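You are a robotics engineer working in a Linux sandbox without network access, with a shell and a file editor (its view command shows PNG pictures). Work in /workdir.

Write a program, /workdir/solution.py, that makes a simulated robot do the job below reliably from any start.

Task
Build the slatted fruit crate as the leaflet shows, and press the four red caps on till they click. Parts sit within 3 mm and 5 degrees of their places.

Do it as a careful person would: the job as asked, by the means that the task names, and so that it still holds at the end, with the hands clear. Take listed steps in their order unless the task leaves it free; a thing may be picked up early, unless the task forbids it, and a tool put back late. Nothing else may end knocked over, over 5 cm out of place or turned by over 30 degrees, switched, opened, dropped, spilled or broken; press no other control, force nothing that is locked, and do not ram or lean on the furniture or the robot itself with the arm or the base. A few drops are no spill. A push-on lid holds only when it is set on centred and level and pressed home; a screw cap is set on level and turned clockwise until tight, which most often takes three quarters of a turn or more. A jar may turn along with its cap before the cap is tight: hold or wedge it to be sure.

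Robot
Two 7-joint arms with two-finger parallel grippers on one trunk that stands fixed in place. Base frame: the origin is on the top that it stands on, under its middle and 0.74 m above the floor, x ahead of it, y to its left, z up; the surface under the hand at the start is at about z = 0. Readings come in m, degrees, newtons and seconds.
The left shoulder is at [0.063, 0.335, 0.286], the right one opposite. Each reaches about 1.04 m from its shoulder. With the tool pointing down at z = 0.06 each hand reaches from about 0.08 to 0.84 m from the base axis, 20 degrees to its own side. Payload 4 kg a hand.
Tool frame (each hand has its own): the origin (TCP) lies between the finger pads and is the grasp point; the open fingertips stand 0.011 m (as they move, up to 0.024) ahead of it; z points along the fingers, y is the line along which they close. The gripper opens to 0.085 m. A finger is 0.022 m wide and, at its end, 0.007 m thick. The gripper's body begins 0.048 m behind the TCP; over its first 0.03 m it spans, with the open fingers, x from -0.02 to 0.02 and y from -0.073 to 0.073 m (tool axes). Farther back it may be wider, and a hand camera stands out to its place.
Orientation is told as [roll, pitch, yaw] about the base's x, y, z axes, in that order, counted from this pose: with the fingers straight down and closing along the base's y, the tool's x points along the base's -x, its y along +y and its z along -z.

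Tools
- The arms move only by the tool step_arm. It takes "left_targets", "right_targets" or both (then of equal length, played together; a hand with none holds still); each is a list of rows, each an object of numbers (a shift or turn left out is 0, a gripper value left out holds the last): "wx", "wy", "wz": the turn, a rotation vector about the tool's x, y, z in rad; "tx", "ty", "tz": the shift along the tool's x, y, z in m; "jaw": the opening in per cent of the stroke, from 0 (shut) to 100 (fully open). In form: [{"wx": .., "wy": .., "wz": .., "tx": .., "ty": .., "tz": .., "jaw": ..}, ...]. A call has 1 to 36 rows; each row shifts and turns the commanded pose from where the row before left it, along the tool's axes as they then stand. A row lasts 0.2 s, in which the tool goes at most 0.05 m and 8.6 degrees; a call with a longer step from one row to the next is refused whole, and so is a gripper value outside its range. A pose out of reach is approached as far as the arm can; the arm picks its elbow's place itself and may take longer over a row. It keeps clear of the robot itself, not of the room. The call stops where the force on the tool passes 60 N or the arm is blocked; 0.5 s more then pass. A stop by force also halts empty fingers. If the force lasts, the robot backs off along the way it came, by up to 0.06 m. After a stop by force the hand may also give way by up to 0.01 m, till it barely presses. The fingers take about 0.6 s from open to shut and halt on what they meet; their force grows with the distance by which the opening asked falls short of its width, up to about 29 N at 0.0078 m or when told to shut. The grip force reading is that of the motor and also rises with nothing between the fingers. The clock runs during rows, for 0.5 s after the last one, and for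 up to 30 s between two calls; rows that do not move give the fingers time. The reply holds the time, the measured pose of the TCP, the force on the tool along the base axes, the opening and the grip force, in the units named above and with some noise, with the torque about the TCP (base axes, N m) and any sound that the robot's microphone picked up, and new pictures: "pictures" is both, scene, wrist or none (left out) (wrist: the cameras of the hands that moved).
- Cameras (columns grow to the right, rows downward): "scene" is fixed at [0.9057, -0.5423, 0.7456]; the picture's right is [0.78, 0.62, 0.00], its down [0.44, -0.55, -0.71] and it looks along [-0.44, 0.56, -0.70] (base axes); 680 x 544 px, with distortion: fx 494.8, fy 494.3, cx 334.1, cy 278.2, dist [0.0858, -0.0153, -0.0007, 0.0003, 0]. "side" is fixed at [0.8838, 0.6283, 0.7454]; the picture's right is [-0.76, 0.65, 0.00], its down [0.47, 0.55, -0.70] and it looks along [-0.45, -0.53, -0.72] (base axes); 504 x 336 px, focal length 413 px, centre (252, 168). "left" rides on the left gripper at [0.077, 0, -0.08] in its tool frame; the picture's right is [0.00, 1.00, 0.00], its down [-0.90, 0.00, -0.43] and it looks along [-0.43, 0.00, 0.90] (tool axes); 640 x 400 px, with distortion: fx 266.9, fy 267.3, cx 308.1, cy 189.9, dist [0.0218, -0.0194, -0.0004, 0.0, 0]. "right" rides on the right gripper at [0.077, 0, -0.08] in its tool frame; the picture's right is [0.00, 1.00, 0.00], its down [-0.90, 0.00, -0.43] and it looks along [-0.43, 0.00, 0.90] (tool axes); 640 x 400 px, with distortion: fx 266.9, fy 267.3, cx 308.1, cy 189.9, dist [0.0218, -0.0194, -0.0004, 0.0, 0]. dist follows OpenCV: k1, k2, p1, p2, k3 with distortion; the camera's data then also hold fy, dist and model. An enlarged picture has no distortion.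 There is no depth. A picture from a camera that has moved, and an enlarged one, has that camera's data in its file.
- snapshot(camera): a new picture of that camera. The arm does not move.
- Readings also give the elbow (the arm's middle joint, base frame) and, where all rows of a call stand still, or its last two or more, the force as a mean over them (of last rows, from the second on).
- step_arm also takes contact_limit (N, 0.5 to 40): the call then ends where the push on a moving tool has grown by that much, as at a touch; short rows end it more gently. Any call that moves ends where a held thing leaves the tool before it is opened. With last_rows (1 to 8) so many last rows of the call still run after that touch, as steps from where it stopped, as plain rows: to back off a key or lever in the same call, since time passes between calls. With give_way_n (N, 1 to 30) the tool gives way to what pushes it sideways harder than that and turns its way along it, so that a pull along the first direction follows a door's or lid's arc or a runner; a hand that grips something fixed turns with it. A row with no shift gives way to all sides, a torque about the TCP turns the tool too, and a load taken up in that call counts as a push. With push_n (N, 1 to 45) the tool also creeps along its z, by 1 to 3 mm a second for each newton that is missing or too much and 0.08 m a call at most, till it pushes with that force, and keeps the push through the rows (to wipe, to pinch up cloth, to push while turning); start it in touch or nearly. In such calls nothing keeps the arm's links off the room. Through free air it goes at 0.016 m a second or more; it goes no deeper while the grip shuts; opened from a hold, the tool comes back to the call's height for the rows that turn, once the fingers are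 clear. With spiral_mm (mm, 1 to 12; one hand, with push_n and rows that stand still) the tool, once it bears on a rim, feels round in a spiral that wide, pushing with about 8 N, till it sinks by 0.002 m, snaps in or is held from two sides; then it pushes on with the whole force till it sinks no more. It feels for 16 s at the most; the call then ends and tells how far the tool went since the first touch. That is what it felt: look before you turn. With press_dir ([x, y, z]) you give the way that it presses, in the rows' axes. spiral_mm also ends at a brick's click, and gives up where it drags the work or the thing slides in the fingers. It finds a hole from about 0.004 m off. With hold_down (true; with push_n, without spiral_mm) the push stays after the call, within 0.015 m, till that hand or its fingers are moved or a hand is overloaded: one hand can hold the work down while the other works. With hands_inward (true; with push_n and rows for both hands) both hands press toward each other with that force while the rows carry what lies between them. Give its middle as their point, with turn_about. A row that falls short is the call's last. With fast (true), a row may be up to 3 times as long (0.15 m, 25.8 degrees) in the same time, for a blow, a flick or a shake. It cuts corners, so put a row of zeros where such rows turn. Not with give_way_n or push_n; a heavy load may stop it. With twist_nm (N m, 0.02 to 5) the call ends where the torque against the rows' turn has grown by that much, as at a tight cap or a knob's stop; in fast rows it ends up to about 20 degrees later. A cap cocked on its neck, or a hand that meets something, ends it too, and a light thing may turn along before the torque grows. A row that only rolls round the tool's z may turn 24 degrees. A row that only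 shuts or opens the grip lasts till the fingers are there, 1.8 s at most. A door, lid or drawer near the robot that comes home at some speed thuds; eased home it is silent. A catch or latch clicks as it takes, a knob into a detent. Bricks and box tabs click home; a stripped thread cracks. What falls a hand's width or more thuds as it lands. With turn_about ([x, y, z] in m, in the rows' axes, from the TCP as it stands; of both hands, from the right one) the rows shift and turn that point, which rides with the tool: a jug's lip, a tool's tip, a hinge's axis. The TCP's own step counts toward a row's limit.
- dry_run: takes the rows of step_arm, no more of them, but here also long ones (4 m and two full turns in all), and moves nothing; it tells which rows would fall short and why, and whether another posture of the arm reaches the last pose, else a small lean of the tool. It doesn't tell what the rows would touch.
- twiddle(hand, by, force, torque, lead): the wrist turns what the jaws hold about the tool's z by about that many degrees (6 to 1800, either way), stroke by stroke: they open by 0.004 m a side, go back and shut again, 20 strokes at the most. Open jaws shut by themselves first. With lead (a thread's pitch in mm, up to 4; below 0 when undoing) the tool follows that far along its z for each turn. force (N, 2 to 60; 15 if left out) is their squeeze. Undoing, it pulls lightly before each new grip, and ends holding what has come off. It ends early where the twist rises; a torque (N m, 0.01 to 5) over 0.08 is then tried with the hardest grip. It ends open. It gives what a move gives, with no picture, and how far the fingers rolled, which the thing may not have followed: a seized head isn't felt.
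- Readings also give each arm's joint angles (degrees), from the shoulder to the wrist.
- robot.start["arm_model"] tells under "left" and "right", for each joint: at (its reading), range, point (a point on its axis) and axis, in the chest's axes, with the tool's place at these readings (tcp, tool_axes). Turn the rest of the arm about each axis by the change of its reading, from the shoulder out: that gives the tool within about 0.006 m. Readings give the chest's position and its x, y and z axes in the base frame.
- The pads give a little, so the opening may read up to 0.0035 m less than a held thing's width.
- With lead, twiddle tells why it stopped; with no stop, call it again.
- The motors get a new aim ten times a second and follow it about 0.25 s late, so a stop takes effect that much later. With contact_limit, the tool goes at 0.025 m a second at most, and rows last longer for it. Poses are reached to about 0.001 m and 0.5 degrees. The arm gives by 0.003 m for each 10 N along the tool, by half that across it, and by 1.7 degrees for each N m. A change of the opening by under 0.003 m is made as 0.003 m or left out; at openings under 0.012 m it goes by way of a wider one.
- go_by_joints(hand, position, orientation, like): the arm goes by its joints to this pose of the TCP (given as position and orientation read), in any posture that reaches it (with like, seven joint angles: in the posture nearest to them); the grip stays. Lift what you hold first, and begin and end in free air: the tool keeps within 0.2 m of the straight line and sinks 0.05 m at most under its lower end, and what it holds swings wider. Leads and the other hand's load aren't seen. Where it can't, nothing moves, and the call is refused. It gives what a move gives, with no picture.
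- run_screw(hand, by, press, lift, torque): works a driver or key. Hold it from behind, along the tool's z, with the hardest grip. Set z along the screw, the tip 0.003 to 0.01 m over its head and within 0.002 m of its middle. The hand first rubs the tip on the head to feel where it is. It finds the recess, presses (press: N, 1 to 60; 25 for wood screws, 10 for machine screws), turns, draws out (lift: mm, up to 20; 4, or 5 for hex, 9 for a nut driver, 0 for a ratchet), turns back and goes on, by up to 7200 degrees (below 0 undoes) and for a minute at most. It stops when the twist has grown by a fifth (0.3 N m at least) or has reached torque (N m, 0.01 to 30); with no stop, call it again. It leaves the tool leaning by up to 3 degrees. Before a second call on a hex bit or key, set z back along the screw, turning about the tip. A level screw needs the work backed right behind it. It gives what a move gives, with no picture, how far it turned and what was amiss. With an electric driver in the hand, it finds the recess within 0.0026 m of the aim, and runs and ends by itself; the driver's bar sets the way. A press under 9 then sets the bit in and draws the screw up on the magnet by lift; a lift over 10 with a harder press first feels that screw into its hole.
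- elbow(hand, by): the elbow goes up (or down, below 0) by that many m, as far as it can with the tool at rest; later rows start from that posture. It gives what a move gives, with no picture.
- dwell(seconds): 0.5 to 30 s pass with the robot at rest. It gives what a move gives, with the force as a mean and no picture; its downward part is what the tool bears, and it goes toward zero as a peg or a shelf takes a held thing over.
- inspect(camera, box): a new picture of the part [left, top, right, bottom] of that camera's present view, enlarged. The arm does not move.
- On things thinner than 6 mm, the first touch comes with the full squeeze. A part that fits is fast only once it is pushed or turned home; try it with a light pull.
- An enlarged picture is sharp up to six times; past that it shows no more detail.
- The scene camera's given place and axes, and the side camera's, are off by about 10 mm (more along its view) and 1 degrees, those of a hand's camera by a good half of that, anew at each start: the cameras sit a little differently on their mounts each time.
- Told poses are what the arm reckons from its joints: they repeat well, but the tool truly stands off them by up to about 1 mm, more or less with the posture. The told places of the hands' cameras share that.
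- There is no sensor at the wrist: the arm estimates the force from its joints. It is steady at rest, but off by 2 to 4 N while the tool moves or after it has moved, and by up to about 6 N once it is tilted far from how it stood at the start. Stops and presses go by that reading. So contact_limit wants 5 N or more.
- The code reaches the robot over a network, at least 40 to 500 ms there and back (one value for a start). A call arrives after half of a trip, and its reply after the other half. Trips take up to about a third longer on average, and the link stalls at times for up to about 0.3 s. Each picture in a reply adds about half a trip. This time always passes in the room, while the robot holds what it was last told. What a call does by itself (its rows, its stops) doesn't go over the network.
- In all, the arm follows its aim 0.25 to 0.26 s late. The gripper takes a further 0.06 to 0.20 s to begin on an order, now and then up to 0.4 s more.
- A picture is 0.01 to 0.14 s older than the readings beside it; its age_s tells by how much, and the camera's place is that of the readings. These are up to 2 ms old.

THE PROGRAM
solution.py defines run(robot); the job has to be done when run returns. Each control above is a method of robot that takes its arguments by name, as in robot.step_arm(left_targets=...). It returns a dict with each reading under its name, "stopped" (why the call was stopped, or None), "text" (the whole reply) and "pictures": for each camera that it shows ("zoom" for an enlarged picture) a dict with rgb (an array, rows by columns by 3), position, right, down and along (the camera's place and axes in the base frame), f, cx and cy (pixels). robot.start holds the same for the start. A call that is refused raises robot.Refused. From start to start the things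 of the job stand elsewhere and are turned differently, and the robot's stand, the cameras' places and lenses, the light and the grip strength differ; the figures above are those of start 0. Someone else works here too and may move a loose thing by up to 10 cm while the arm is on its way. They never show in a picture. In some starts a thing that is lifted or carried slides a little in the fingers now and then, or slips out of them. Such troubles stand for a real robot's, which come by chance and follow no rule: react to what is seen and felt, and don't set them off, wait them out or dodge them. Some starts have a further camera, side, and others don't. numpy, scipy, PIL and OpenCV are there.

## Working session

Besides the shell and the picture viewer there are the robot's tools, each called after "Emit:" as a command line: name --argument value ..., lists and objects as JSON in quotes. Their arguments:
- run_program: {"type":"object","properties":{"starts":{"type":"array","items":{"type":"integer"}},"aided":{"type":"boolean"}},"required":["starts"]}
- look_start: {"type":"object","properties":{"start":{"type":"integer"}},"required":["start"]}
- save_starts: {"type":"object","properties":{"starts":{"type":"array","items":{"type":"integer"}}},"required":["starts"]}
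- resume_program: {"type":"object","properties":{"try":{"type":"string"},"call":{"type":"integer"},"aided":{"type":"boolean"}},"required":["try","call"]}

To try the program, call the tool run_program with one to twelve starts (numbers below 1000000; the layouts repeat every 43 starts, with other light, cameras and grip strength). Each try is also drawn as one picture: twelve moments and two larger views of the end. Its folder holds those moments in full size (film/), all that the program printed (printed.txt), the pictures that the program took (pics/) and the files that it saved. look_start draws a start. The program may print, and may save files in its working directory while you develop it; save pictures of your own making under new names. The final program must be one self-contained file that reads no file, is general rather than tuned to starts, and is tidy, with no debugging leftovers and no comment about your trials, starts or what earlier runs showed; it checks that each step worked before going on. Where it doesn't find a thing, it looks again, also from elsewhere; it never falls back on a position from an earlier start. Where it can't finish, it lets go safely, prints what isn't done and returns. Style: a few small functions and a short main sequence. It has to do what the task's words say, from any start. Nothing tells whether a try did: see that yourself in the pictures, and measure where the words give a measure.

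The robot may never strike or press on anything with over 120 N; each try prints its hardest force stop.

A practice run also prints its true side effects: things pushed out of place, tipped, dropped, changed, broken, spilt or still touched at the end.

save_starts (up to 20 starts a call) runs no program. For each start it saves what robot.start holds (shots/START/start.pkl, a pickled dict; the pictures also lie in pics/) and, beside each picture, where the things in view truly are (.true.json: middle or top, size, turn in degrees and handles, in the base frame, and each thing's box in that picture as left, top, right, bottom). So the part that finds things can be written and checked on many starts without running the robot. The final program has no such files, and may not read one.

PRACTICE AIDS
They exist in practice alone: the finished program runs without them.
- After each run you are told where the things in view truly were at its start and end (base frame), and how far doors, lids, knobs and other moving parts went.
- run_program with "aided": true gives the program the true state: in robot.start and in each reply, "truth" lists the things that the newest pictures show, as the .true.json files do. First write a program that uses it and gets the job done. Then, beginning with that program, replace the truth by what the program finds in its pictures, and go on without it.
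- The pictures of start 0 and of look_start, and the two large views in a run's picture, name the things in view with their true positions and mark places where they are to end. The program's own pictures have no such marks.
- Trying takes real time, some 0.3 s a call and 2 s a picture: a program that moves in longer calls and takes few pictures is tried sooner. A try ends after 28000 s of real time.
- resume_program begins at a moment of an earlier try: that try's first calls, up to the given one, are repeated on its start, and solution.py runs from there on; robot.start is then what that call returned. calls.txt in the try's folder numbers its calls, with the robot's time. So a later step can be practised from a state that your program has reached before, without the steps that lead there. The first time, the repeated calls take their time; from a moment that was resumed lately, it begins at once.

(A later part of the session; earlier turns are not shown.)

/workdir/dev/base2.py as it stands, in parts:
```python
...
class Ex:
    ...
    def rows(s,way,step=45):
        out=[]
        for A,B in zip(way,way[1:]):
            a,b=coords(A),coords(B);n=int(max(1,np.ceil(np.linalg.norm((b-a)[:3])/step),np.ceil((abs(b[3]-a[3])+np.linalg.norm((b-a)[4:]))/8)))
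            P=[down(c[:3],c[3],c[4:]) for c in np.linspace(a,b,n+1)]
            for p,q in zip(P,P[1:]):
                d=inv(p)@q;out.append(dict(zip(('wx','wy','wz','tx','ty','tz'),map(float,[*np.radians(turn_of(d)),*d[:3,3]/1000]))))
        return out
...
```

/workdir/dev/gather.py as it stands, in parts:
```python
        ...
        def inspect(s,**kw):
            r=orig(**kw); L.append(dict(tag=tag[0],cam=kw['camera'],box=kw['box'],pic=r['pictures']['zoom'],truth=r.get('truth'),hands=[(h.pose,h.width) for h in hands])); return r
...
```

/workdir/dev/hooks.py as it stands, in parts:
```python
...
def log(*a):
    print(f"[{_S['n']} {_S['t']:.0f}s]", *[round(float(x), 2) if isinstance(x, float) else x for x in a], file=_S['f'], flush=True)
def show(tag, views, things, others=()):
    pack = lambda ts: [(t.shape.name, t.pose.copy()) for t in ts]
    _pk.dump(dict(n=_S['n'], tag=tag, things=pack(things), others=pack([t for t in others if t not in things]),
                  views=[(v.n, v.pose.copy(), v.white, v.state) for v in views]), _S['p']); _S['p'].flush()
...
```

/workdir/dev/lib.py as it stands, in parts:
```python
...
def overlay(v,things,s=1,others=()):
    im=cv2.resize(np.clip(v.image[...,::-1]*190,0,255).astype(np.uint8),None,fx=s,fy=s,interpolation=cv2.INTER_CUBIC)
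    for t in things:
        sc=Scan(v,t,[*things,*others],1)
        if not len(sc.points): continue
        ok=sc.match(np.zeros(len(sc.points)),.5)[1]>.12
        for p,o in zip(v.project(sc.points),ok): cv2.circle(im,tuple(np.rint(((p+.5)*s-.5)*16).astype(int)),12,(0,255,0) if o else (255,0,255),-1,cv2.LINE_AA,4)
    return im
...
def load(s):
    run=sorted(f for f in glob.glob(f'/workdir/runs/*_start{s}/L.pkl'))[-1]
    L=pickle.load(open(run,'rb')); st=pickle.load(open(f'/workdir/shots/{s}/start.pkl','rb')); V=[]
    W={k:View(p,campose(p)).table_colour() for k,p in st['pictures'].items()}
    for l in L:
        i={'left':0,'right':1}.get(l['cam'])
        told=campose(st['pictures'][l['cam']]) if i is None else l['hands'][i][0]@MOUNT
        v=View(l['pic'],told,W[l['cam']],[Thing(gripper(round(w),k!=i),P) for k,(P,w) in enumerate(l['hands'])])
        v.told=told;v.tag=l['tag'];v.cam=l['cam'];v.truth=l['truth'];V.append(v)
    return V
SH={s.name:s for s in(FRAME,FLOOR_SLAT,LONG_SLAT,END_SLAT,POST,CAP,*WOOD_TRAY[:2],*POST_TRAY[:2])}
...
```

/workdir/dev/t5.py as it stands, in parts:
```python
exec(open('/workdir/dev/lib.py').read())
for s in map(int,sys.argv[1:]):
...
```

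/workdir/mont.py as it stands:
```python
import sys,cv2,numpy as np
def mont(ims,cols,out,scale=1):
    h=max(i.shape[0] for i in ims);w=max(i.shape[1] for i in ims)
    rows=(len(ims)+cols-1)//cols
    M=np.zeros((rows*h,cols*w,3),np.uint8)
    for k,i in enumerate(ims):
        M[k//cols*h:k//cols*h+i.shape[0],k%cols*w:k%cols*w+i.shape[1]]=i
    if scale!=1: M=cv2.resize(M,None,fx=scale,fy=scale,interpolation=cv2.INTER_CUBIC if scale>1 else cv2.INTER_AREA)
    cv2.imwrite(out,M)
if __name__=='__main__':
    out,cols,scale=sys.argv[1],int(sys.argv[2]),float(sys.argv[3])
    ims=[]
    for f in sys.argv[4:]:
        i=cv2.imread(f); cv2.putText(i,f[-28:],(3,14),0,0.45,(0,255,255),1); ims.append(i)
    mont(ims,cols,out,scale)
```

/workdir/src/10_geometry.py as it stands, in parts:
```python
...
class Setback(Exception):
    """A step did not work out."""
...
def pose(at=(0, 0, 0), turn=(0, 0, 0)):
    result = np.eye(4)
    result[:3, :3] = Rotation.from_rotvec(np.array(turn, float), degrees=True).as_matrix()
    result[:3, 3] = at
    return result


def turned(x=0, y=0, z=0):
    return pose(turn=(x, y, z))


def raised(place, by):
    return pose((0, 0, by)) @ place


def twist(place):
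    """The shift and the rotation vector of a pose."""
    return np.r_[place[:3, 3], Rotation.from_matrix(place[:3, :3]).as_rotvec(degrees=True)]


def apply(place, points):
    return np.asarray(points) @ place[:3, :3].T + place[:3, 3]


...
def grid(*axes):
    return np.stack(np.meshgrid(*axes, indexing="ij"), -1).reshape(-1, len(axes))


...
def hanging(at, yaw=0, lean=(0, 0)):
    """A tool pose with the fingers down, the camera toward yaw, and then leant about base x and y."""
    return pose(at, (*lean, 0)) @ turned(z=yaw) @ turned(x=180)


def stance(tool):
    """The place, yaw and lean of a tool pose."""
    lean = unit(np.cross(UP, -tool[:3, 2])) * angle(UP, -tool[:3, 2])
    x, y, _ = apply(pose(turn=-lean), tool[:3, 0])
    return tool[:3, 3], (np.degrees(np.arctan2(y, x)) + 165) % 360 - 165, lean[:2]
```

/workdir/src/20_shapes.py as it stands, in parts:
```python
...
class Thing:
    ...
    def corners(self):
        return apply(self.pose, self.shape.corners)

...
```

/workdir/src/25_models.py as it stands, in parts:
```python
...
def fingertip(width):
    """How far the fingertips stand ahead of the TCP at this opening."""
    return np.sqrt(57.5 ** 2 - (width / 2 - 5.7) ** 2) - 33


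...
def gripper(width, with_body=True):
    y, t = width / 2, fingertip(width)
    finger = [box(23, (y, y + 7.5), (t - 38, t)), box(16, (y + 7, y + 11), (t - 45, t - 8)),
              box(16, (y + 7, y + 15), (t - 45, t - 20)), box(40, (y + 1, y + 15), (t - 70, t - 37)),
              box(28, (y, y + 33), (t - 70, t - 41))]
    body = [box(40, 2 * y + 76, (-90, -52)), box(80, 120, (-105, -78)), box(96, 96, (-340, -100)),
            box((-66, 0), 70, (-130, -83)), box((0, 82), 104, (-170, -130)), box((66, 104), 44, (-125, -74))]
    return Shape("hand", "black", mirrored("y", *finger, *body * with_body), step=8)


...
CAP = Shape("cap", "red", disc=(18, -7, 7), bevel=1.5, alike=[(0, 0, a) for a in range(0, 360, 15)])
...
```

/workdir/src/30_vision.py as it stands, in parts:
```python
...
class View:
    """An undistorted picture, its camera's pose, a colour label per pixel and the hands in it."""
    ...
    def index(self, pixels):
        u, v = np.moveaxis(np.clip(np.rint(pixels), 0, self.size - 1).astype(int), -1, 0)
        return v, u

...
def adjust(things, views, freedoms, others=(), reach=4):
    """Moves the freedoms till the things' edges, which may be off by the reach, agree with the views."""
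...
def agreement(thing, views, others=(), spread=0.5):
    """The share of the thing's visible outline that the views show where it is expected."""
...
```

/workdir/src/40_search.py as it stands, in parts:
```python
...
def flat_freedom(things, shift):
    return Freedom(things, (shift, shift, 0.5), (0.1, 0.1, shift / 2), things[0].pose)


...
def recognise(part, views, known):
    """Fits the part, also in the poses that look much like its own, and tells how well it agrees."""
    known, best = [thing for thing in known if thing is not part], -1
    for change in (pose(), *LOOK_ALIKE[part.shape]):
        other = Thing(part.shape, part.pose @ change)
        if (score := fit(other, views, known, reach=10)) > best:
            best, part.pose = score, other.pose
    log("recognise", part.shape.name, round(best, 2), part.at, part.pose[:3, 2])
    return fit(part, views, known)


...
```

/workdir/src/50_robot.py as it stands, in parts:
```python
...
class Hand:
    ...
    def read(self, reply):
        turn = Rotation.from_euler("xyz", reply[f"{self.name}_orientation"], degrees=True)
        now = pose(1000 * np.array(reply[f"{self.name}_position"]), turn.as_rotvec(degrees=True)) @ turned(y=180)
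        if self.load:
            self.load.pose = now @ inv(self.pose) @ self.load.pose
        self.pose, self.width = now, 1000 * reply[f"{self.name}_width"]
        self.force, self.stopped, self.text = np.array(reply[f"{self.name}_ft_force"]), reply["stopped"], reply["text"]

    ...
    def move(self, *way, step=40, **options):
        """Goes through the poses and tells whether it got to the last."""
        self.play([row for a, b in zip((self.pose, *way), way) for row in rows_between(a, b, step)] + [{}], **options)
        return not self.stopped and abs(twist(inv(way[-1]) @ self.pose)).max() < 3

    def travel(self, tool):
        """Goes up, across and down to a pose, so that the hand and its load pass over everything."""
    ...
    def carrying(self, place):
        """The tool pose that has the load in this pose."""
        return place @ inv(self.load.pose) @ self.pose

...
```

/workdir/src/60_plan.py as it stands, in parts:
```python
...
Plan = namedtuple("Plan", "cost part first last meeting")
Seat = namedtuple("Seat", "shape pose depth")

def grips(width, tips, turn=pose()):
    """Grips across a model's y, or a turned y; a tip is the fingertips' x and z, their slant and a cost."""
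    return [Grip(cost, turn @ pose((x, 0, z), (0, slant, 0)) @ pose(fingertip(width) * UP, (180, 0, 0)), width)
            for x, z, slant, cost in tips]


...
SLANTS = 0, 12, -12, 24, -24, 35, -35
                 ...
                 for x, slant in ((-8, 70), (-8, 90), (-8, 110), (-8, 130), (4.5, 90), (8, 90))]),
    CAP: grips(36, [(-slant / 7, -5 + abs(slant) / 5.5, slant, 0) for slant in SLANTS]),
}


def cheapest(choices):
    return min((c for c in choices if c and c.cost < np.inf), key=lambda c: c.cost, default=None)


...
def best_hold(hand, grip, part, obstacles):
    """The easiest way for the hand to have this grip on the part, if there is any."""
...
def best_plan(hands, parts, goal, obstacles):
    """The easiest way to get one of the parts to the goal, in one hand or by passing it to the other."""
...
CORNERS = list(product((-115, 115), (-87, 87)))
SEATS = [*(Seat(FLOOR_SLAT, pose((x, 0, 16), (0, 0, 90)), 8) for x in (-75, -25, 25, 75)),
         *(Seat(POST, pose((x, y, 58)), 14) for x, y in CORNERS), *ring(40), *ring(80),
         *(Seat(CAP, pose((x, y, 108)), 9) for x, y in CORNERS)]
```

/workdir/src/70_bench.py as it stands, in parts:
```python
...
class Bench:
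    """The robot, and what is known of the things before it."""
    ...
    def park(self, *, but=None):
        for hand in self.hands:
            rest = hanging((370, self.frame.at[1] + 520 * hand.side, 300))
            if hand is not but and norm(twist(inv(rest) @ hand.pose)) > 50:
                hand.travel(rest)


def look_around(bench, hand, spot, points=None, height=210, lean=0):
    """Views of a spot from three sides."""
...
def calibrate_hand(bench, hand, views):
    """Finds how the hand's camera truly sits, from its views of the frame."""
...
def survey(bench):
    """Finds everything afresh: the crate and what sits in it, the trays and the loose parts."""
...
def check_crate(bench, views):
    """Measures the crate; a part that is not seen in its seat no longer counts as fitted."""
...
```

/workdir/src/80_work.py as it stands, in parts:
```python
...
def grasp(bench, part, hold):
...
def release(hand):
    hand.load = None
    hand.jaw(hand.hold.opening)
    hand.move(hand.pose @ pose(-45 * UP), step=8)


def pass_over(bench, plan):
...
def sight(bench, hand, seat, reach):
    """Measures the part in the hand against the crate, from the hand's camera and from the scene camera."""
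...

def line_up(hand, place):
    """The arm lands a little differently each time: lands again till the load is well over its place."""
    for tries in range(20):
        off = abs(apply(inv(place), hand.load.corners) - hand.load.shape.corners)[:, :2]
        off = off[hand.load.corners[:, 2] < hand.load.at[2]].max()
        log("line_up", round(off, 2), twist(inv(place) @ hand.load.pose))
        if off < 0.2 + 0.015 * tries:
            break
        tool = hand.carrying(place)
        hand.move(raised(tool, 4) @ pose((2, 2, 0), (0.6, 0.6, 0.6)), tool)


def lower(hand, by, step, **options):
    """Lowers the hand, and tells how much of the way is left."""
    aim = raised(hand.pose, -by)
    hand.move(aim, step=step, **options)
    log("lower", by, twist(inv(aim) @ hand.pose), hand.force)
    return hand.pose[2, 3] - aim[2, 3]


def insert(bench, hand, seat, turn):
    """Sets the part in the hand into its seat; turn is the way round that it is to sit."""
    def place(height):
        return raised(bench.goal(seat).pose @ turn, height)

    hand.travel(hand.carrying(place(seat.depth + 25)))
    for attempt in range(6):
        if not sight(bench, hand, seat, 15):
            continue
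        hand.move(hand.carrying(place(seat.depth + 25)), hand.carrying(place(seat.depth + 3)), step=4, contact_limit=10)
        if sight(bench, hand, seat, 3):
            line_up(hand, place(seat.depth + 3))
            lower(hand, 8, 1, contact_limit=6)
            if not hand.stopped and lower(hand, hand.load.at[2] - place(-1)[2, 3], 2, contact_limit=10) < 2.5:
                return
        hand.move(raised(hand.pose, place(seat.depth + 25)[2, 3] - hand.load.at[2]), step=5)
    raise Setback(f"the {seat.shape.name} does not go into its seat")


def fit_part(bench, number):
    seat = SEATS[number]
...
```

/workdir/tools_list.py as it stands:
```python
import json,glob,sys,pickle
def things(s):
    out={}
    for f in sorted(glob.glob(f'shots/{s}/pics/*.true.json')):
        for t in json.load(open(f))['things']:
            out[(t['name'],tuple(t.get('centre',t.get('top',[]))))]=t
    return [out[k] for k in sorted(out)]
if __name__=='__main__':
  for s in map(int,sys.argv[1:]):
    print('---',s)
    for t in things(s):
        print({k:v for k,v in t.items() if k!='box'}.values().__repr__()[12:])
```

View /workdir/runs/012_start0/film.png

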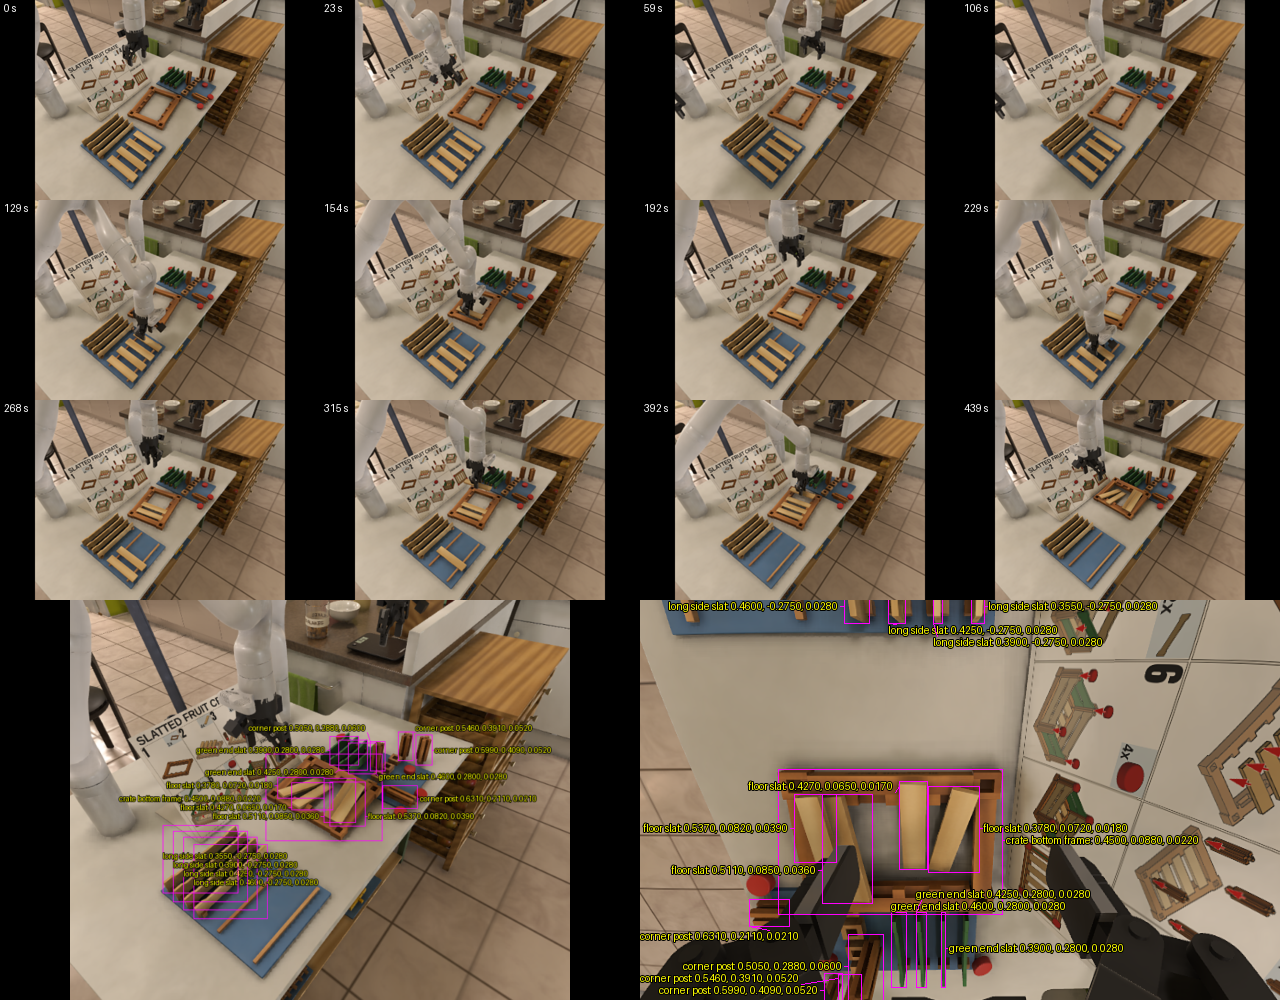

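```bash
cd /workdir && cat > dev/x1.py <<'EOF'
import numpy as np
def run(robot):
    f=open('log.txt','w')
    def L(tag,r): print(tag,np.round(np.array(r['right_position'])*1000,1),round(r['right_width']*1000,1),r['right_gripper_force'],r['right_ft_force'],r['right_moment'],r['stopped'],file=f,flush=True)
    def look():
        robot.inspect(camera='right',box=[200,230,420,368]); robot.inspect(camera='scene',box=[290,200,410,296])
    L('start',robot.start); look()
    L('jaw36',robot.step_arm(right_targets=[{'jaw':36/.85},{},{}])); look()
    L('wait',robot.dwell(seconds=1))
    for k in range(3):
        L('up',robot.step_arm(right_targets=[{'tz':-.005},{},{}]))
    look()
EOF
cp dev/x1.py solution.py
```

```text
(no output)
```

Emit:
resume_program --try "012_start0" --call 187 --aided true

```text
start 0: the program ran to its end; ended at 430 s after 11 calls; force stops 0; side effects: crate floor1 is still touched; crate frame is still touched; picture: runs/013_start0/film.png
truly, at the start (base frame, m): crate bottom frame middle [0.461, 0.019, 0.01], turned 100.0 degrees; floor slat middle [0.573, -0.356, 0.02], turned 90.0 degrees; corner post middle [0.631, 0.211, 0.021], turned -5.0 degrees; long side slat middle [0.46, -0.275, 0.028], turned 90.0 degrees; green end slat middle [0.46, 0.28, 0.028], turned 90.0 degrees; floor slat middle [0.573, -0.302, 0.02], turned 90.0 degrees; corner post middle [0.505, 0.288, 0.06], turned -84.0 degrees; long side slat middle [0.425, -0.275, 0.028], turned 90.0 degrees; green end slat middle [0.425, 0.28, 0.028], turned 90.0 degrees; floor slat middle [0.573, -0.248, 0.02], turned 90.0 degrees; corner post middle [0.599, 0.409, 0.052], turned -133.0 degrees; long side slat middle [0.39, -0.275, 0.028],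 turned 90.0 degrees; green end slat middle [0.39, 0.28, 0.028], turned 90.0 degrees; floor slat middle [0.573, -0.194, 0.02], turned 90.0 degrees; corner post middle [0.546, 0.391, 0.052], turned -179.0 degrees; long side slat middle [0.355, -0.275, 0.028], turned 90.0 degrees
truly, at the end (base frame, m): crate bottom frame middle [0.459, 0.021, 0.018], turned 99.0 degrees; floor slat middle [0.455, 0.045, 0.025], turned 99.0 degrees; corner post middle [0.631, 0.211, 0.021], turned -5.0 degrees; long side slat middle [0.46, -0.275, 0.028], turned 90.0 degrees; green end slat middle [0.46, 0.28, 0.028], turned 90.0 degrees; floor slat middle [0.448, 0.094, 0.028], turned 99.0 degrees; corner post middle [0.505, 0.288, 0.06], turned -84.0 degrees; long side slat middle [0.425, -0.275, 0.028], turned 90.0 degrees; green end slat middle [0.425, 0.28, 0.028], turned 90.0 degrees; floor slat middle [0.464, -0.004, 0.022], turned 99.0 degrees; corner post middle [0.599, 0.409, 0.052], turned -133.0 degrees; long side slat middle [0.39, -0.275, 0.028], turned 90.0 degrees; green end slat middle [0.39, 0.28, 0.028], turned 90.0 degrees; floor slat middle [0.472, -0.053, 0.019], turned 100.0 degrees; corner post middle [0.546, 0.391, 0.052], turned -179.0 degrees; long side slat middle [0.355, -0.275, 0.028], turned 90.0 degrees
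```

```bash
cd /workdir && cat runs/013_start0/log.txt; ls runs/013_start0/pics | tail -14; python3 mont.py v/a.png 2 1 $(ls runs/013_start0/pics/*zoom.png | tail -6)
```

```text
start [449.6  92.4  36.4] 32.0 28.7 [0.1, 0.0, 4.9] [0.11, 0.17, 0.29] None
jaw36 [449.7  92.2  35.9] 35.5 0.1 [1.8, -1.0, 2.8] [0.16, 0.24, 0.15] None
wait [449.7  92.3  35.9] 35.5 0.1 [1.9, -0.9, 2.7] [0.15, 0.26, 0.14] None
up [449.   92.4  39. ] 35.8 0.0 [-0.3, 0.3, -3.0] [-0.05, 0.01, -0.04] None
up [449.1  92.4  44.6] 35.8 0.1 [1.9, -0.3, -4.5] [0.19, 0.17, 0.0] None
up [448.9  92.3  49.3] 35.8 0.1 [-0.2, 0.1, -5.2] [0.2, 0.08, -0.05] None
223_zoom.json
223_zoom.png
224_zoom.json
224_zoom.png
226_zoom.json
226_zoom.png
227_zoom.json
227_zoom.png
232_zoom.json
232_zoom.png
233_zoom.json
233_zoom.png
```

View /workdir/v/a.png

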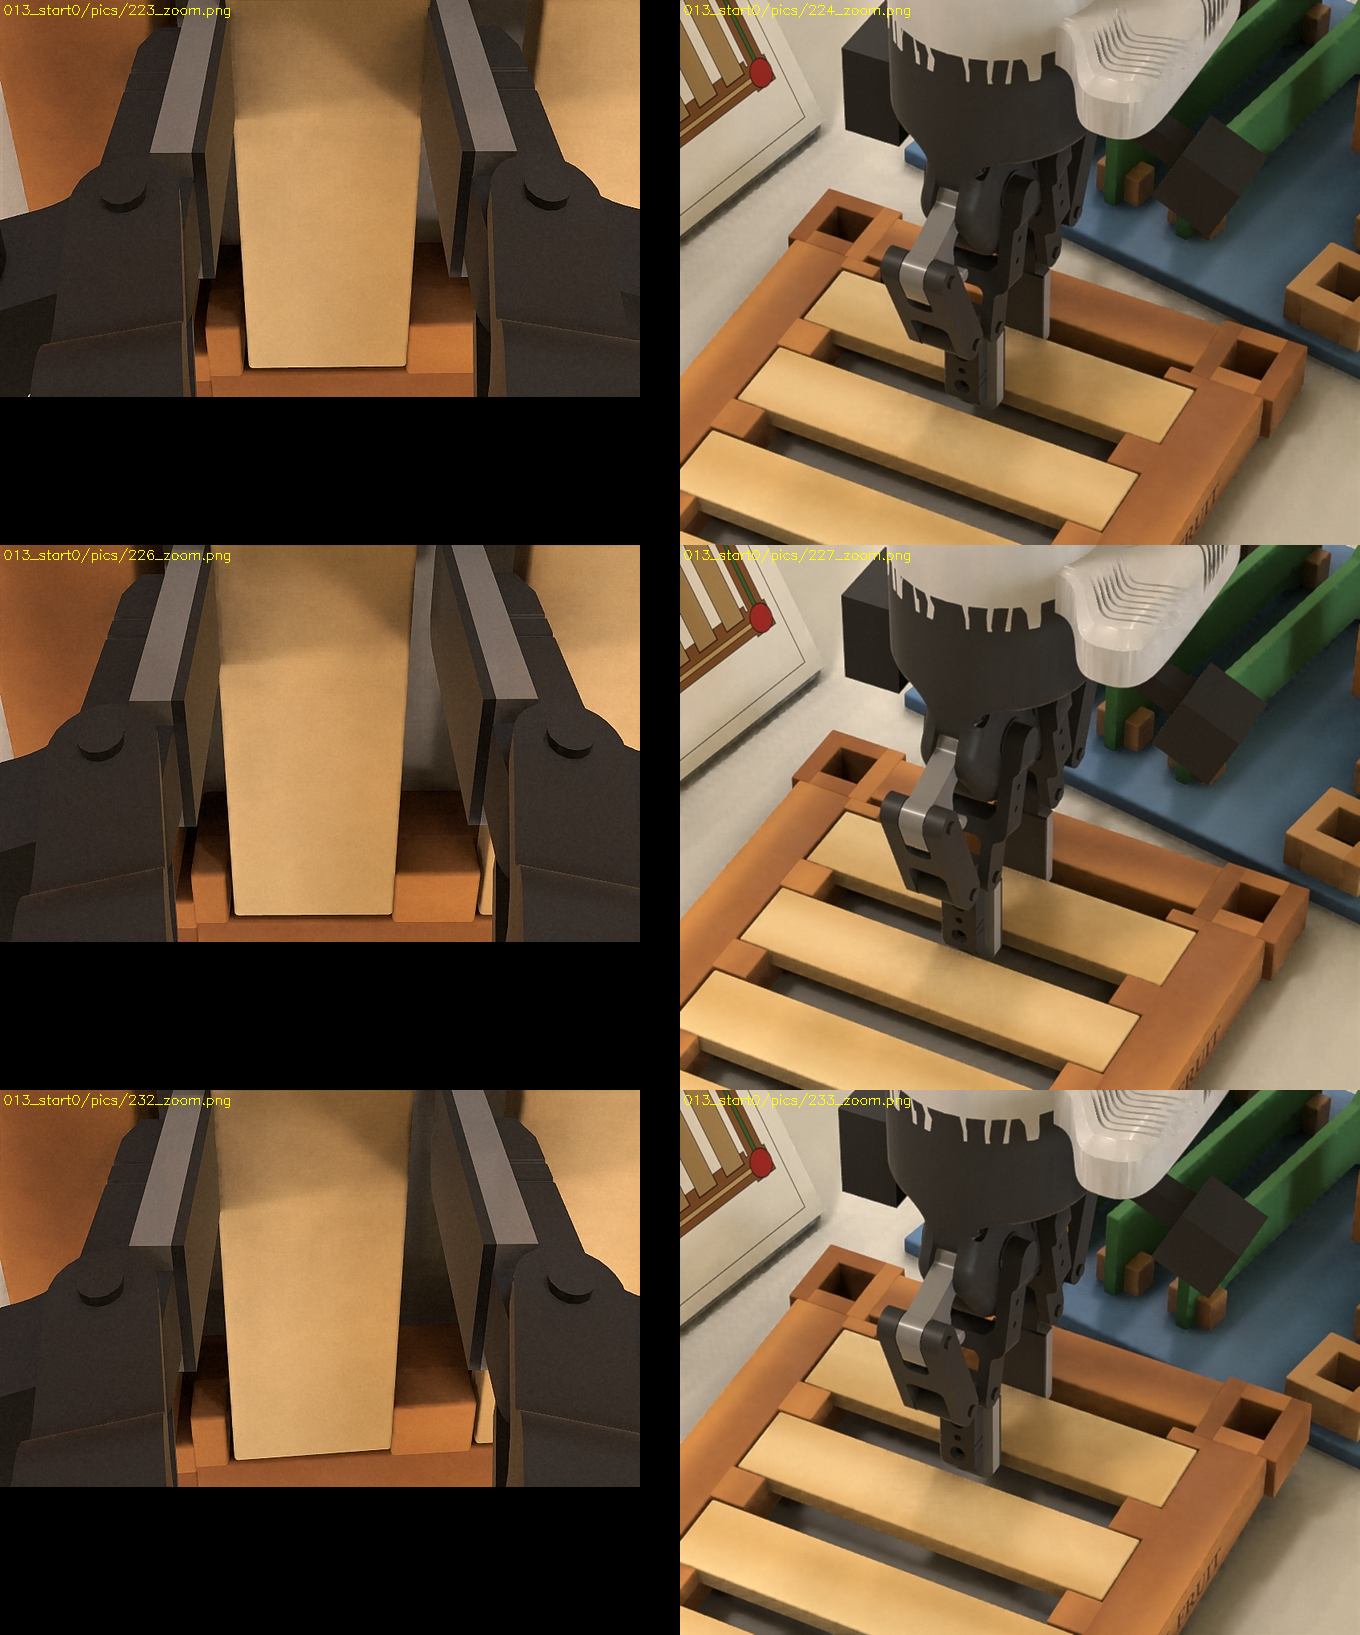

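```bash
cd /workdir && cat > dev/x2.py <<'EOF'
def run(robot):
    bench=Bench(robot); hand=bench.hands[0]
    own = look_around(bench, hand, bench.frame.at, height=190, lean=18)
    own += look_around(bench, hand, bench.frame.at + (30, 285 * hand.side, 0))
    calibrate_hand(bench, hand, own)
    hand.jaw(30)
    def tool(x,y,d,yaw): 
        F=bench.frame.pose; a=np.degrees(np.arctan2(F[1,0],F[0,0]))
        at=apply(F,(x,y,20-d))+fingertip(30)*UP
        return hanging(at,a+yaw)
    # (name, axis, face, direction of push, yaw)
    for name,ax,face,sg,yaw in (('end inner',0,102,1,-90),('end outer',0,128,-1,-90),('long outer',1,-100,1,-180)):
        for d in (1.5,4,7,10,14,18):
            def P(off,d): 
                p=[0,0]; p[ax]=face-sg*(15+off); return tool(*p,d,yaw)
            if d==1.5: hand.travel(P(20,-20))
            hand.move(P(20,d),step=5); hand.move(P(5,d),step=1.5)
            v=hand.camera.look(bench.frame.corners)
            adjust([bench.frame],[v],[flat_freedom(bench.crate,8)],reach=12)
            adjust([bench.frame],[v],[flat_freedom(bench.crate,2)],reach=2)
            tip=apply(inv(bench.frame.pose)@hand.pose,fingertip(hand.width)*UP)
            log(name,'depth',20-tip[2],'thick',abs(face-tip[ax])-hand.width/2,hand.width,agreement(bench.frame,[v]),hand.force)
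        hand.move(P(20,d),step=5)
EOF
cat src/*.py dev/x2.py dev/hooks.py > solution.py
```

```text
(no output)
```

Emit:
run_program --starts '[0]' --aided true

```text
start 0: the program ran to its end; ended at 87 s after 40 calls; force stops 0; side effects: crate end1 is still touched; picture: runs/014_start0/film.png
truly, at the start (base frame, m): crate bottom frame middle [0.461, 0.019, 0.01], turned 100.0 degrees; floor slat middle [0.573, -0.356, 0.02], turned 90.0 degrees; corner post middle [0.631, 0.211, 0.021], turned -5.0 degrees; long side slat middle [0.46, -0.275, 0.028], turned 90.0 degrees; green end slat middle [0.46, 0.28, 0.028], turned 90.0 degrees; floor slat middle [0.573, -0.302, 0.02], turned 90.0 degrees; corner post middle [0.505, 0.288, 0.06], turned -84.0 degrees; long side slat middle [0.425, -0.275, 0.028], turned 90.0 degrees; green end slat middle [0.425, 0.28, 0.028], turned 90.0 degrees; floor slat middle [0.573, -0.248, 0.02], turned 90.0 degrees; corner post middle [0.599, 0.409, 0.052], turned -133.0 degrees; long side slat middle [0.39, -0.275, 0.028], turned 90.0 degrees; green end slat middle [0.39, 0.28, 0.028], turned 90.0 degrees; floor slat middle [0.573, -0.194, 0.02], turned 90.0 degrees; corner post middle [0.546, 0.391, 0.052], turned -179.0 degrees; long side slat middle [0.355, -0.275, 0.028], turned 90.0 degrees
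truly, at the end (base frame, m): crate bottom frame middle [0.442, 0.049, 0.01], turned 92.0 degrees; floor slat middle [0.573, -0.356, 0.02], turned 90.0 degrees; corner post middle [0.632, 0.216, 0.021], turned -89.0 degrees; long side slat middle [0.46, -0.275, 0.028], turned 90.0 degrees; green end slat middle [0.46, 0.283, 0.028], turned 91.0 degrees; floor slat middle [0.573, -0.302, 0.02], turned 90.0 degrees; corner post middle [0.505, 0.292, 0.06], turned -84.0 degrees; long side slat middle [0.425, -0.275, 0.028], turned 90.0 degrees; green end slat middle [0.426, 0.283, 0.028], turned 91.0 degrees; floor slat middle [0.573, -0.248, 0.02], turned 90.0 degrees; corner post middle [0.599, 0.409, 0.052], turned -133.0 degrees; long side slat middle [0.39, -0.275, 0.028], turned 90.0 degrees; green end slat middle [0.391, 0.282, 0.028], turned 91.0 degrees; floor slat middle [0.573, -0.194, 0.02], turned 90.0 degrees; corner post middle [0.546, 0.392, 0.052], turned -179.0 degrees; long side slat middle [0.355, -0.275, 0.028], turned 90.0 degrees
CRASH Setback('the right arm did not get through: out of reach')
```

```bash
cd /workdir && cat runs/014_start0/log.txt
```

```text
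[16 34s] calibrate right [-1.05 -1.31 -3.82  0.25 -0.04  0.4 ] 0.94
[22 54s] end inner depth 1.45 thick 6.38 30.4 0.89 [ 1.4 -0.6 -0.7]
[25 59s] end inner depth 4.49 thick 6.25 30.4 0.92 [ 0.  -1.5  0.3]
[28 64s] end inner depth 6.61 thick 11.52 30.4 0.96 [-0.4 -0.5 -0.9]
[31 69s] end inner depth 10.37 thick 12.64 30.4 0.94 [ 1.3  0.8 -0.7]
[34 73s] end inner depth 14.14 thick 12.93 30.4 0.88 [-0.5 -1.2 -2.1]
[37 78s] end inner depth 17.74 thick 12.93 30.4 0.87 [-0.7  0.2 -1.5]
[40 87s] SETBACK the right arm did not get through: out of reach
[40 87s] Traceback (most recent call last):
  File "solution.py", line 1098, in run
    try: _run(_Robot(robot))
         ~~~~^^^^^^^^^^^^^^^
  File "solution.py", line 1053, in run
    if d==1.5: hand.travel(P(20,-20))
               ~~~~~~~~~~~^^^^^^^^^^^
  File "solution.py", line 629, in travel
    raise Setback(f"the {self.name} arm did not get through: {self.stopped or 'out of reach'}")
<run_path>.Setback: the right arm did not get through: out of reach

[40 87s] end 106 real s; cpu 7
```

```bash
cd /workdir && grep line_up runs/012_start0/log.txt | cut -c1-120
```

```text
[51 148s] line_up 0.43 [ 0.36  0.13 -0.48 -0.35 -0.12  0.24]
[52 151s] line_up 0.45 [-0.1  -0.12  0.32  0.15  0.08 -0.26]
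[53 152s] line_up 0.62 [ 0.18 -0.43 -0.18  0.25 -0.01 -0.16]
[54 154s] line_up 0.83 [-0.72 -0.21 -0.17 -0.35  0.18  0.34]
[55 156s] line_up 0.37 [ 0.03  0.13  0.52  0.35  0.09 -0.16]
[56 157s] line_up 0.78 [ 0.24  0.58 -0.28 -0.05 -0.22 -0.16]
[57 159s] line_up 0.98 [-0.09 -0.51  0.22 -0.35 -0.02  0.34]
[58 160s] line_up 0.43 [-0.1  -0.36 -0.08  0.05 -0.02 -0.06]
[59 162s] line_up 0.61 [ 0.6   0.17  0.02  0.15 -0.01 -0.06]
[60 164s] line_up 0.7 [-0.68  0.39  0.22  0.15 -0.01 -0.06]
[61 165s] line_up 0.69 [ 0.11 -0.51  0.12  0.05  0.19  0.14]
[62 167s] line_up 0.64 [ 0.12  0.33  0.02 -0.45  0.08 -0.26]
[63 169s] line_up 0.48 [-0.45 -0.18  0.02  0.35 -0.11  0.14]
[64 170s] line_up 0.55 [ 0.5  -0.16 -0.28 -0.25 -0.12  0.14]
[65 172s] line_up 0.44 [-0.37 -0.16  0.42 -0.05  0.28 -0.16]
[66 174s] line_up 0.95 [ 0.36  0.73 -0.09  0.15 -0.22 -0.16]
[67 175s] line_up 0.79 [ 0.28 -0.49 -0.18  0.15 -0.01  0.24]
[68 177s] line_up 0.75 [-0.42  0.73  0.13 -0.45  0.08  0.04]
[69 178s] line_up 0.28 [ 0.19 -0.1   0.12  0.05 -0.11  0.14]
[100 244s] line_up 0.28 [-0.25  0.07 -0.6  -0.44  0.15 -0.08]
[101 246s] line_up 0.63 [ 0.08  0.05 -0.21  0.36 -0.05  0.42]
[102 248s] line_up 0.72 [-0.29 -0.46 -0.1  -0.24 -0.06 -0.18]
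[103 250s] line_up 0.56 [-0.17  0.4   0.3  -0.04 -0.35  0.12]
[104 251s] line_up 0.81 [ 0.28 -0.58  0.49  0.06 -0.06 -0.18]
[105 253s] line_up 0.33 [-0.    0.16 -0.41  0.06  0.35  0.12]
[106 255s] line_up 0.54 [-0.18  0.38 -0.21 -0.04  0.05  0.12]
[107 256s] line_up 0.24 [ 0.14 -0.08 -0.11 -0.04  0.05  0.12]
[138 323s] line_up 0.38 [ 0.38 -0.21  0.19  0.02  0.11 -0.03]
[139 326s] line_up 0.35 [ 0.3  -0.12 -0.53 -0.18 -0.59 -0.03]
[140 327s] line_up 0.57 [-0.06  0.45 -0.11  0.32  0.21  0.07]
[141 329s] line_up 0.17 [ 0.03 -0.07 -0.11 -0.08  0.01  0.07]
[172 395s] line_up 0.43 [ 0.43  0.28 -0.17 -0.19  0.15  0.05]
[173 398s] line_up 0.52 [ 0.32 -0.48 -0.17  0.11 -0.25 -0.04]
[174 399s] line_up 0.32 [-0.28 -0.07  0.23 -0.09  0.25 -0.04]
[175 401s] line_up 0.47 [ 0.13  0.4  -0.07  0.21 -0.15 -0.04]
[176 403s] line_up 1.02 [ 0.24 -0.69  0.43  0.11  0.15  0.26]
[177 404s] line_up 0.32 [ 0.03 -0.15  0.73  0.11  0.15 -0.14]
[178 406s] line_up 0.6 [-0.07  0.28 -0.67 -0.19 -0.15  0.25]
[179 408s] line_up 0.69 [-0.44 -0.23  0.03 -0.09  0.05 -0.34]
[180 409s] line_up 0.37 [ 0.05 -0.17  0.43  0.01 -0.15  0.16]
[181 411s] line_up 0.69 [ 0.19  0.62 -0.07  0.11  0.35 -0.04]
[182 412s] line_up 0.98 [ 0.25 -0.79 -0.07  0.01 -0.45 -0.14]
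[183 414s] line_up 1.29 [-0.27  0.83 -0.27 -0.09  0.35  0.36]
[184 416s] line_up 0.68 [-0.17 -0.52 -0.27  0.31 -0.35 -0.14]
[185 417s] line_up 0.34 [ 0.28 -0.11  0.13 -0.49  0.15  0.15]
```

```bash
cd /workdir && git init -q 2>/dev/null; cat > .gitignore <<'EOF'
runs
shots
pics
old
v
start0
*.pkl
__pycache__
EOF
git add -A >/dev/null 2>&1; git -c user.name=a -c user.email=a@b commit -qm draft 2>&1 | tail -1
cat > dev/ed.py <<'EOF'
def sub(f, a, b):
    f='/workdir/src/'+f if '/' not in f else f
    s=open(f).read()
    if a not in s:
        print('ALREADY' if b in s else 'MISSING', f, a[:60].replace('\n','|')); return
    if b and a in b and b in s: print('ALREADY',f); return
    assert s.count(a)==1,('ambiguous',a)
    open(f,'w').write(s.replace(a,b))
EOF
python3 - <<'EOF'
import sys; sys.path.insert(0,'/workdir/dev')
from ed import sub
sub('25_models.py','''box(16, (y + 7, y + 11), (t - 45, t - 8)),''','''box(22, (y + 7, y + 13), (t - 45, t - 5)),''')
sub('60_plan.py','''Seat = namedtuple("Seat", "shape pose depth")''','''Seat = namedtuple("Seat", "shape pose depth drop", defaults=[0])  # A part goes in by depth, the last drop by itself.''')
sub('60_plan.py','''(0, 0, 90)), 8) for x''','''(0, 0, 90)), 8, 4) for x''')
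sub('40_search.py','''    log("recognise"''','''    if part.shape is CAP and part.pose[2, 2] < 0:
        part.pose = part.pose @ turned(x=180)
    log("recognise"''')
s=open('/workdir/src/80_work.py').read()
s=s[:s.index('def line_up')]+'''def line_up(hand, place):
    """The arm lands a little differently each time: lands again till the load is well over its place."""
    for tries in range(1, 20):
        off = hand.load.corners - apply(place, hand.load.shape.corners)
        off = off[hand.load.corners[:, 2] < hand.load.at[2], :2]
        log("line_up", round(norm(off, axis=1).max(), 2), twist(inv(place) @ hand.load.pose))
        if norm(off, axis=1).max() < 0.25 + 0.02 * tries:
            break
        tool = hand.pose @ pose(*twist(inv(hand.pose) @ hand.carrying(place)).reshape(2, 3) / tries)
        askew = np.ptp(off, axis=0).max() > 0.35
        hand.move(raised(tool, 4) @ pose((2, 2, 0), 0.8 * askew * UP), tool)


def lower(hand, by, step, **options):
    """Lowers the hand, and tells how much of the way is left."""
    aim = raised(hand.pose, -by)
    hand.move(aim, step=step, **options)
    log("lower", by, twist(inv(aim) @ hand.pose), hand.force)
    return hand.pose[2, 3] - aim[2, 3]


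def insert(bench, hand, seat, turn):
    """Sets the part in the hand into its seat; turn is the way round that it is to sit."""
    def place(height):
        return raised(bench.goal(seat).pose @ turn, height)

    hand.travel(hand.carrying(place(seat.depth + 25)))
    for attempt in range(6):
        if not sight(bench, hand, seat, 15):
            continue
        hand.move(hand.carrying(place(seat.depth + 25)), hand.carrying(place(seat.depth + 3)), step=4, contact_limit=10)
        if sight(bench, hand, seat, 3):
            line_up(hand, place(seat.depth + 3))
            lower(hand, 7, 1, contact_limit=6)
            if not hand.stopped and (seat.drop or lower(hand, hand.load.at[2] - place(-1)[2, 3], 2, contact_limit=10) < 2.5):
                return
            if seat.shape is CAP:
                log("cap height", hand.load.at[2] - place(0)[2, 3])
                return
        hand.move(raised(hand.pose, place(seat.depth + 25)[2, 3] - hand.load.at[2]), step=5)
    raise Setback(f"the {seat.shape.name} does not go into its seat")


def press(bench, cap):
    """Presses a cap home with the shut fingers."""
    hold = cheapest(best_hold(hand, grip, cap, bench.obstacles) for hand in bench.hands for grip in PRESSES)
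    hand, touch = hold.hand, cap.pose @ hold.grip.pose
    bench.park(but=hand)
    hand.jaw(0)
    hand.travel(raised(touch, 20))
    show("press", [bench.scene.look(cap.corners)], bench.crate)
    lower(hand, 24, 1, contact_limit=6)
    for _ in range(6):
        log("press", hand.pose[2, 3] - touch[2, 3], hand.force)
        lower(hand, 2.5, 1)
        if hand.force[2] > 42:
            break
    log("press", hand.pose[2, 3] - touch[2, 3], hand.force)
    hand.move(raised(touch, 30), step=5)
    show("press", [bench.scene.look(cap.corners)], bench.crate)


def fit_part(bench, number):
    seat = SEATS[number]
    goal, parts = bench.goal(seat), [part for part in bench.loose if part.shape is seat.shape]
    goal.pose = raised(goal.pose, seat.drop)
    plan = best_plan(bench.hands, parts, goal, bench.obstacles)
    part = plan.part
    views = look_around(bench, plan.first.hand, part.at, apply(part.pose, grid(*(part.shape.bounds.T + (-15, 15)))))
    if recognise(part, views, bench.things) < SURE:
        raise Setback(f"the {part.shape.name} is no longer where it was")
    show("close", views, [part], bench.things)
    plan = best_plan(bench.hands, [part], goal, bench.obstacles)
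    log("plan", number, plan.cost, [(h.hand.name, h.opening, *stance(t.pose @ h.grip.pose)) for h, t in ((plan.first, part), (plan.last, goal))])
    bench.park(but=plan.first.hand)
    grasp(bench, part, plan.first)
    plan.first.hand.move(raised(plan.first.hand.pose, 30), step=4)
    if plan.meeting:
        pass_over(bench, plan)
    hand = plan.last.hand
    bench.park(but=hand)
    insert(bench, hand, seat, plan.last.grip.pose @ inv(hand.hold.grip.pose))
    hand.hold = plan.last
    release(hand)
    bench.loose.remove(part)
    bench.fitted[number] = bench.goal(seat)
    if seat.shape is CAP:
        press(bench, bench.fitted[number])
    views = look_around(bench, hand, bench.frame.at, np.vstack([thing.corners for thing in bench.crate]), height=230)
    show("check", views, bench.crate)
    check_crate(bench, views)
    if number not in bench.fitted:
        raise Setback(f"the {part.shape.name} does not sit right")


def run(robot):
    bench = Bench(robot)
    survey(bench)
    for number in range(4, len(SEATS)):
        fit_part(bench, number)
    bench.park()
'''
open('/workdir/src/80_work.py','w').write(s)
sub('60_plan.py','''for slant in SLANTS]),
}
''','''for slant in SLANTS]),
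}
PRESSES = grips(0, [(-10 * np.sign(slant), 7 + abs(slant) / 5.5, slant, 5 * bool(slant)) for slant in SLANTS])
''')
EOF
cat > mk <<'EOF'
#!/bin/bash
cd /workdir; cat src/*.py "$@" dev/hooks.py > solution.py; python3 -m pyflakes solution.py 2>/dev/null | grep -v redefinition; python3 -c "import ast;ast.parse(open('solution.py').read())"; git add -A >/dev/null 2>&1; git -c user.name=a -c user.email=a@b commit -qm "build" >/dev/null 2>&1; true
EOF
chmod +x mk; ./mk; cat dev/t5.py; which git; python3 -m pyflakes --version
```

```text
bash: line 153: git: command not found
exec(open('/workdir/dev/lib.py').read())
for s in map(int,sys.argv[1:]):
    r=Stub(s); hands=[Hand(r,'left',1),Hand(r,'right',-1)]
    known=[Thing(SH[n],p) for n,p in pickle.load(open(f'/workdir/dev/known{s}.pkl','rb'))]
    for k in known:
        if k.shape is CAP: k.pose=pose((*k.at[:2],15 if k.at[2]>9 else 7))
    loose=[k for k in known if k.shape in GRIPS]; known.append(Thing(Shape('t','table',[box(3000,3000,(-99,0))],step=999),pose()))
    t=time.time(); out=[]
    for name,seats in STEPS.items():
        for seat in seats:
            goal=Thing(seat.shape,known[0].pose@seat.pose); parts=[k for k in loose if k.shape is seat.shape]
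            p=best_plan(hands,parts,goal,known)
            part=p.part if p else parts[0]
            if not p: out.append(seat.shape.name[0]+':NONE')
            elif p.cost>9+3*(seat.shape is POST): out.append('%s:%s%s>%s%s(%.0f)'%(seat.shape.name[0],p.first.hand.name[0],brief(part.pose@p.first.grip.pose),p.last.hand.name[0],brief(goal.pose@p.last.grip.pose),p.cost))
            loose.remove(part); part.pose=goal.pose
    print(s,'%.0fs'%(time.time()-t),*out)which: no git in (/usr/local/sbin:/usr/local/bin:/usr/sbin:/usr/bin:/sbin:/bin)
python3.13: No module named pyflakes
```

```bash
cd /workdir && rm -f .gitignore && cat > mk <<'EOF'
#!/bin/bash
cd /workdir; cat src/*.py "$@" dev/hooks.py > solution.py; python3 dev/names.py solution.py; mkdir -p old/bak; tar cf old/bak/$(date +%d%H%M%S).tar src
EOF
cat > dev/names.py <<'EOF'
import sys,symtable,builtins,runpy
src=open(sys.argv[1]).read(); g=runpy.run_path(sys.argv[1])
def walk(t):
    for s in t.get_symbols():
        if s.is_global() and s.is_referenced() and s.get_name() not in g and not hasattr(builtins,s.get_name()): print('undefined',s.get_name(),'in',t.get_name())
    for c in t.get_children(): walk(c)
walk(symtable.symtable(src,'s','exec'))
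EOF
cat > dev/sh.py <<'EOF'
"""sh.py run n [n ...] : overlays of the shows made at these call numbers -> v/a.png"""
exec(open('/workdir/dev/lib.py').read())
def shows(run):
    f=open(run+'/shows.pkl','rb')
    while True:
        try: yield pickle.load(f)
        except EOFError: return
def rundir(r): return sorted(glob.glob('/workdir/runs/*'+r))[-1]
def picmap(run):
    ns=[int(l.split()[0]) for l in open(run+'/calls.txt') if 'inspect' in l]
    return dict(zip(ns,sorted(glob.glob(run+'/pics/*_zoom.png'),key=lambda f:int(os.path.basename(f).split('_')[0]))))
def mkviews(run,s):
    pm=picmap(run); V=[]
    for n,P,white,state in s['views']:
        j=json.load(open(pm[n][:-3]+'json')); pic=dict(rgb=cv2.imread(pm[n])[...,::-1],f=j.get('f',j.get('fx')),cx=j['cx'],cy=j['cy'])
        V.append(View(pic,P,white,[Thing(gripper(round(w),b),p) for p,w,b in state]))
    return V,[Thing(SH[n],p) for n,p in s['things']],[Thing(SH[n],p) for n,p in s['others']]
def get(r,n,tag=None):
    run=rundir(r); return mkviews(run,[s for s in shows(run) if s['n']<=n and tag in (None,s['tag'])][-1])
def sheet(ims,cols,out='/workdir/v/a.png',scale=1):
    h=max(i.shape[0] for i in ims);w=max(i.shape[1] for i in ims);rows=[]
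    for k in range(0,len(ims),cols):
        r=ims[k:k+cols];h=max(i.shape[0] for i in r);R=np.zeros((h,w*cols,3),np.uint8)
        for c,i in enumerate(r):R[:i.shape[0],c*w:c*w+i.shape[1]]=i
        rows.append(R)
    cv2.imwrite(out,cv2.resize(np.vstack(rows),None,fx=scale,fy=scale,interpolation=cv2.INTER_AREA))
if __name__=='__main__' and sys.argv[0].endswith('sh.py'):
    ims=[]
    for n in sys.argv[2:]:
        V,T,O=get(sys.argv[1],int(n))
        for v in V:
            im=overlay(v,T,1,O); cv2.putText(im,n,(4,16),0,.6,(0,255,255),2); ims.append(im)
    sheet(ims,min(len(ims),int(os.environ.get('C',2))),scale=float(os.environ.get('S',1)))
EOF
./mk; cat runs/012_start0/pics/226_zoom.json | tr -d ' \n' | cut -c1-500; python3 dev/sh.py 012_start0 172
```

```text
undefined a in top
undefined x in top
undefined y in top
undefined b in top
undefined k in top
undefined name in top
undefined axis in top
undefined z in top
undefined slant in top
undefined side in top
{"position":[0.3828,0.167,0.3103],"right":[1.0,-0.0034,-0.0009],"down":[-0.0027,-0.8976,0.441],"along":[-0.0023,-0.441,-0.8976],"f":440.2,"cx":223.0,"cy":225.3,"age_s":0.023}
```

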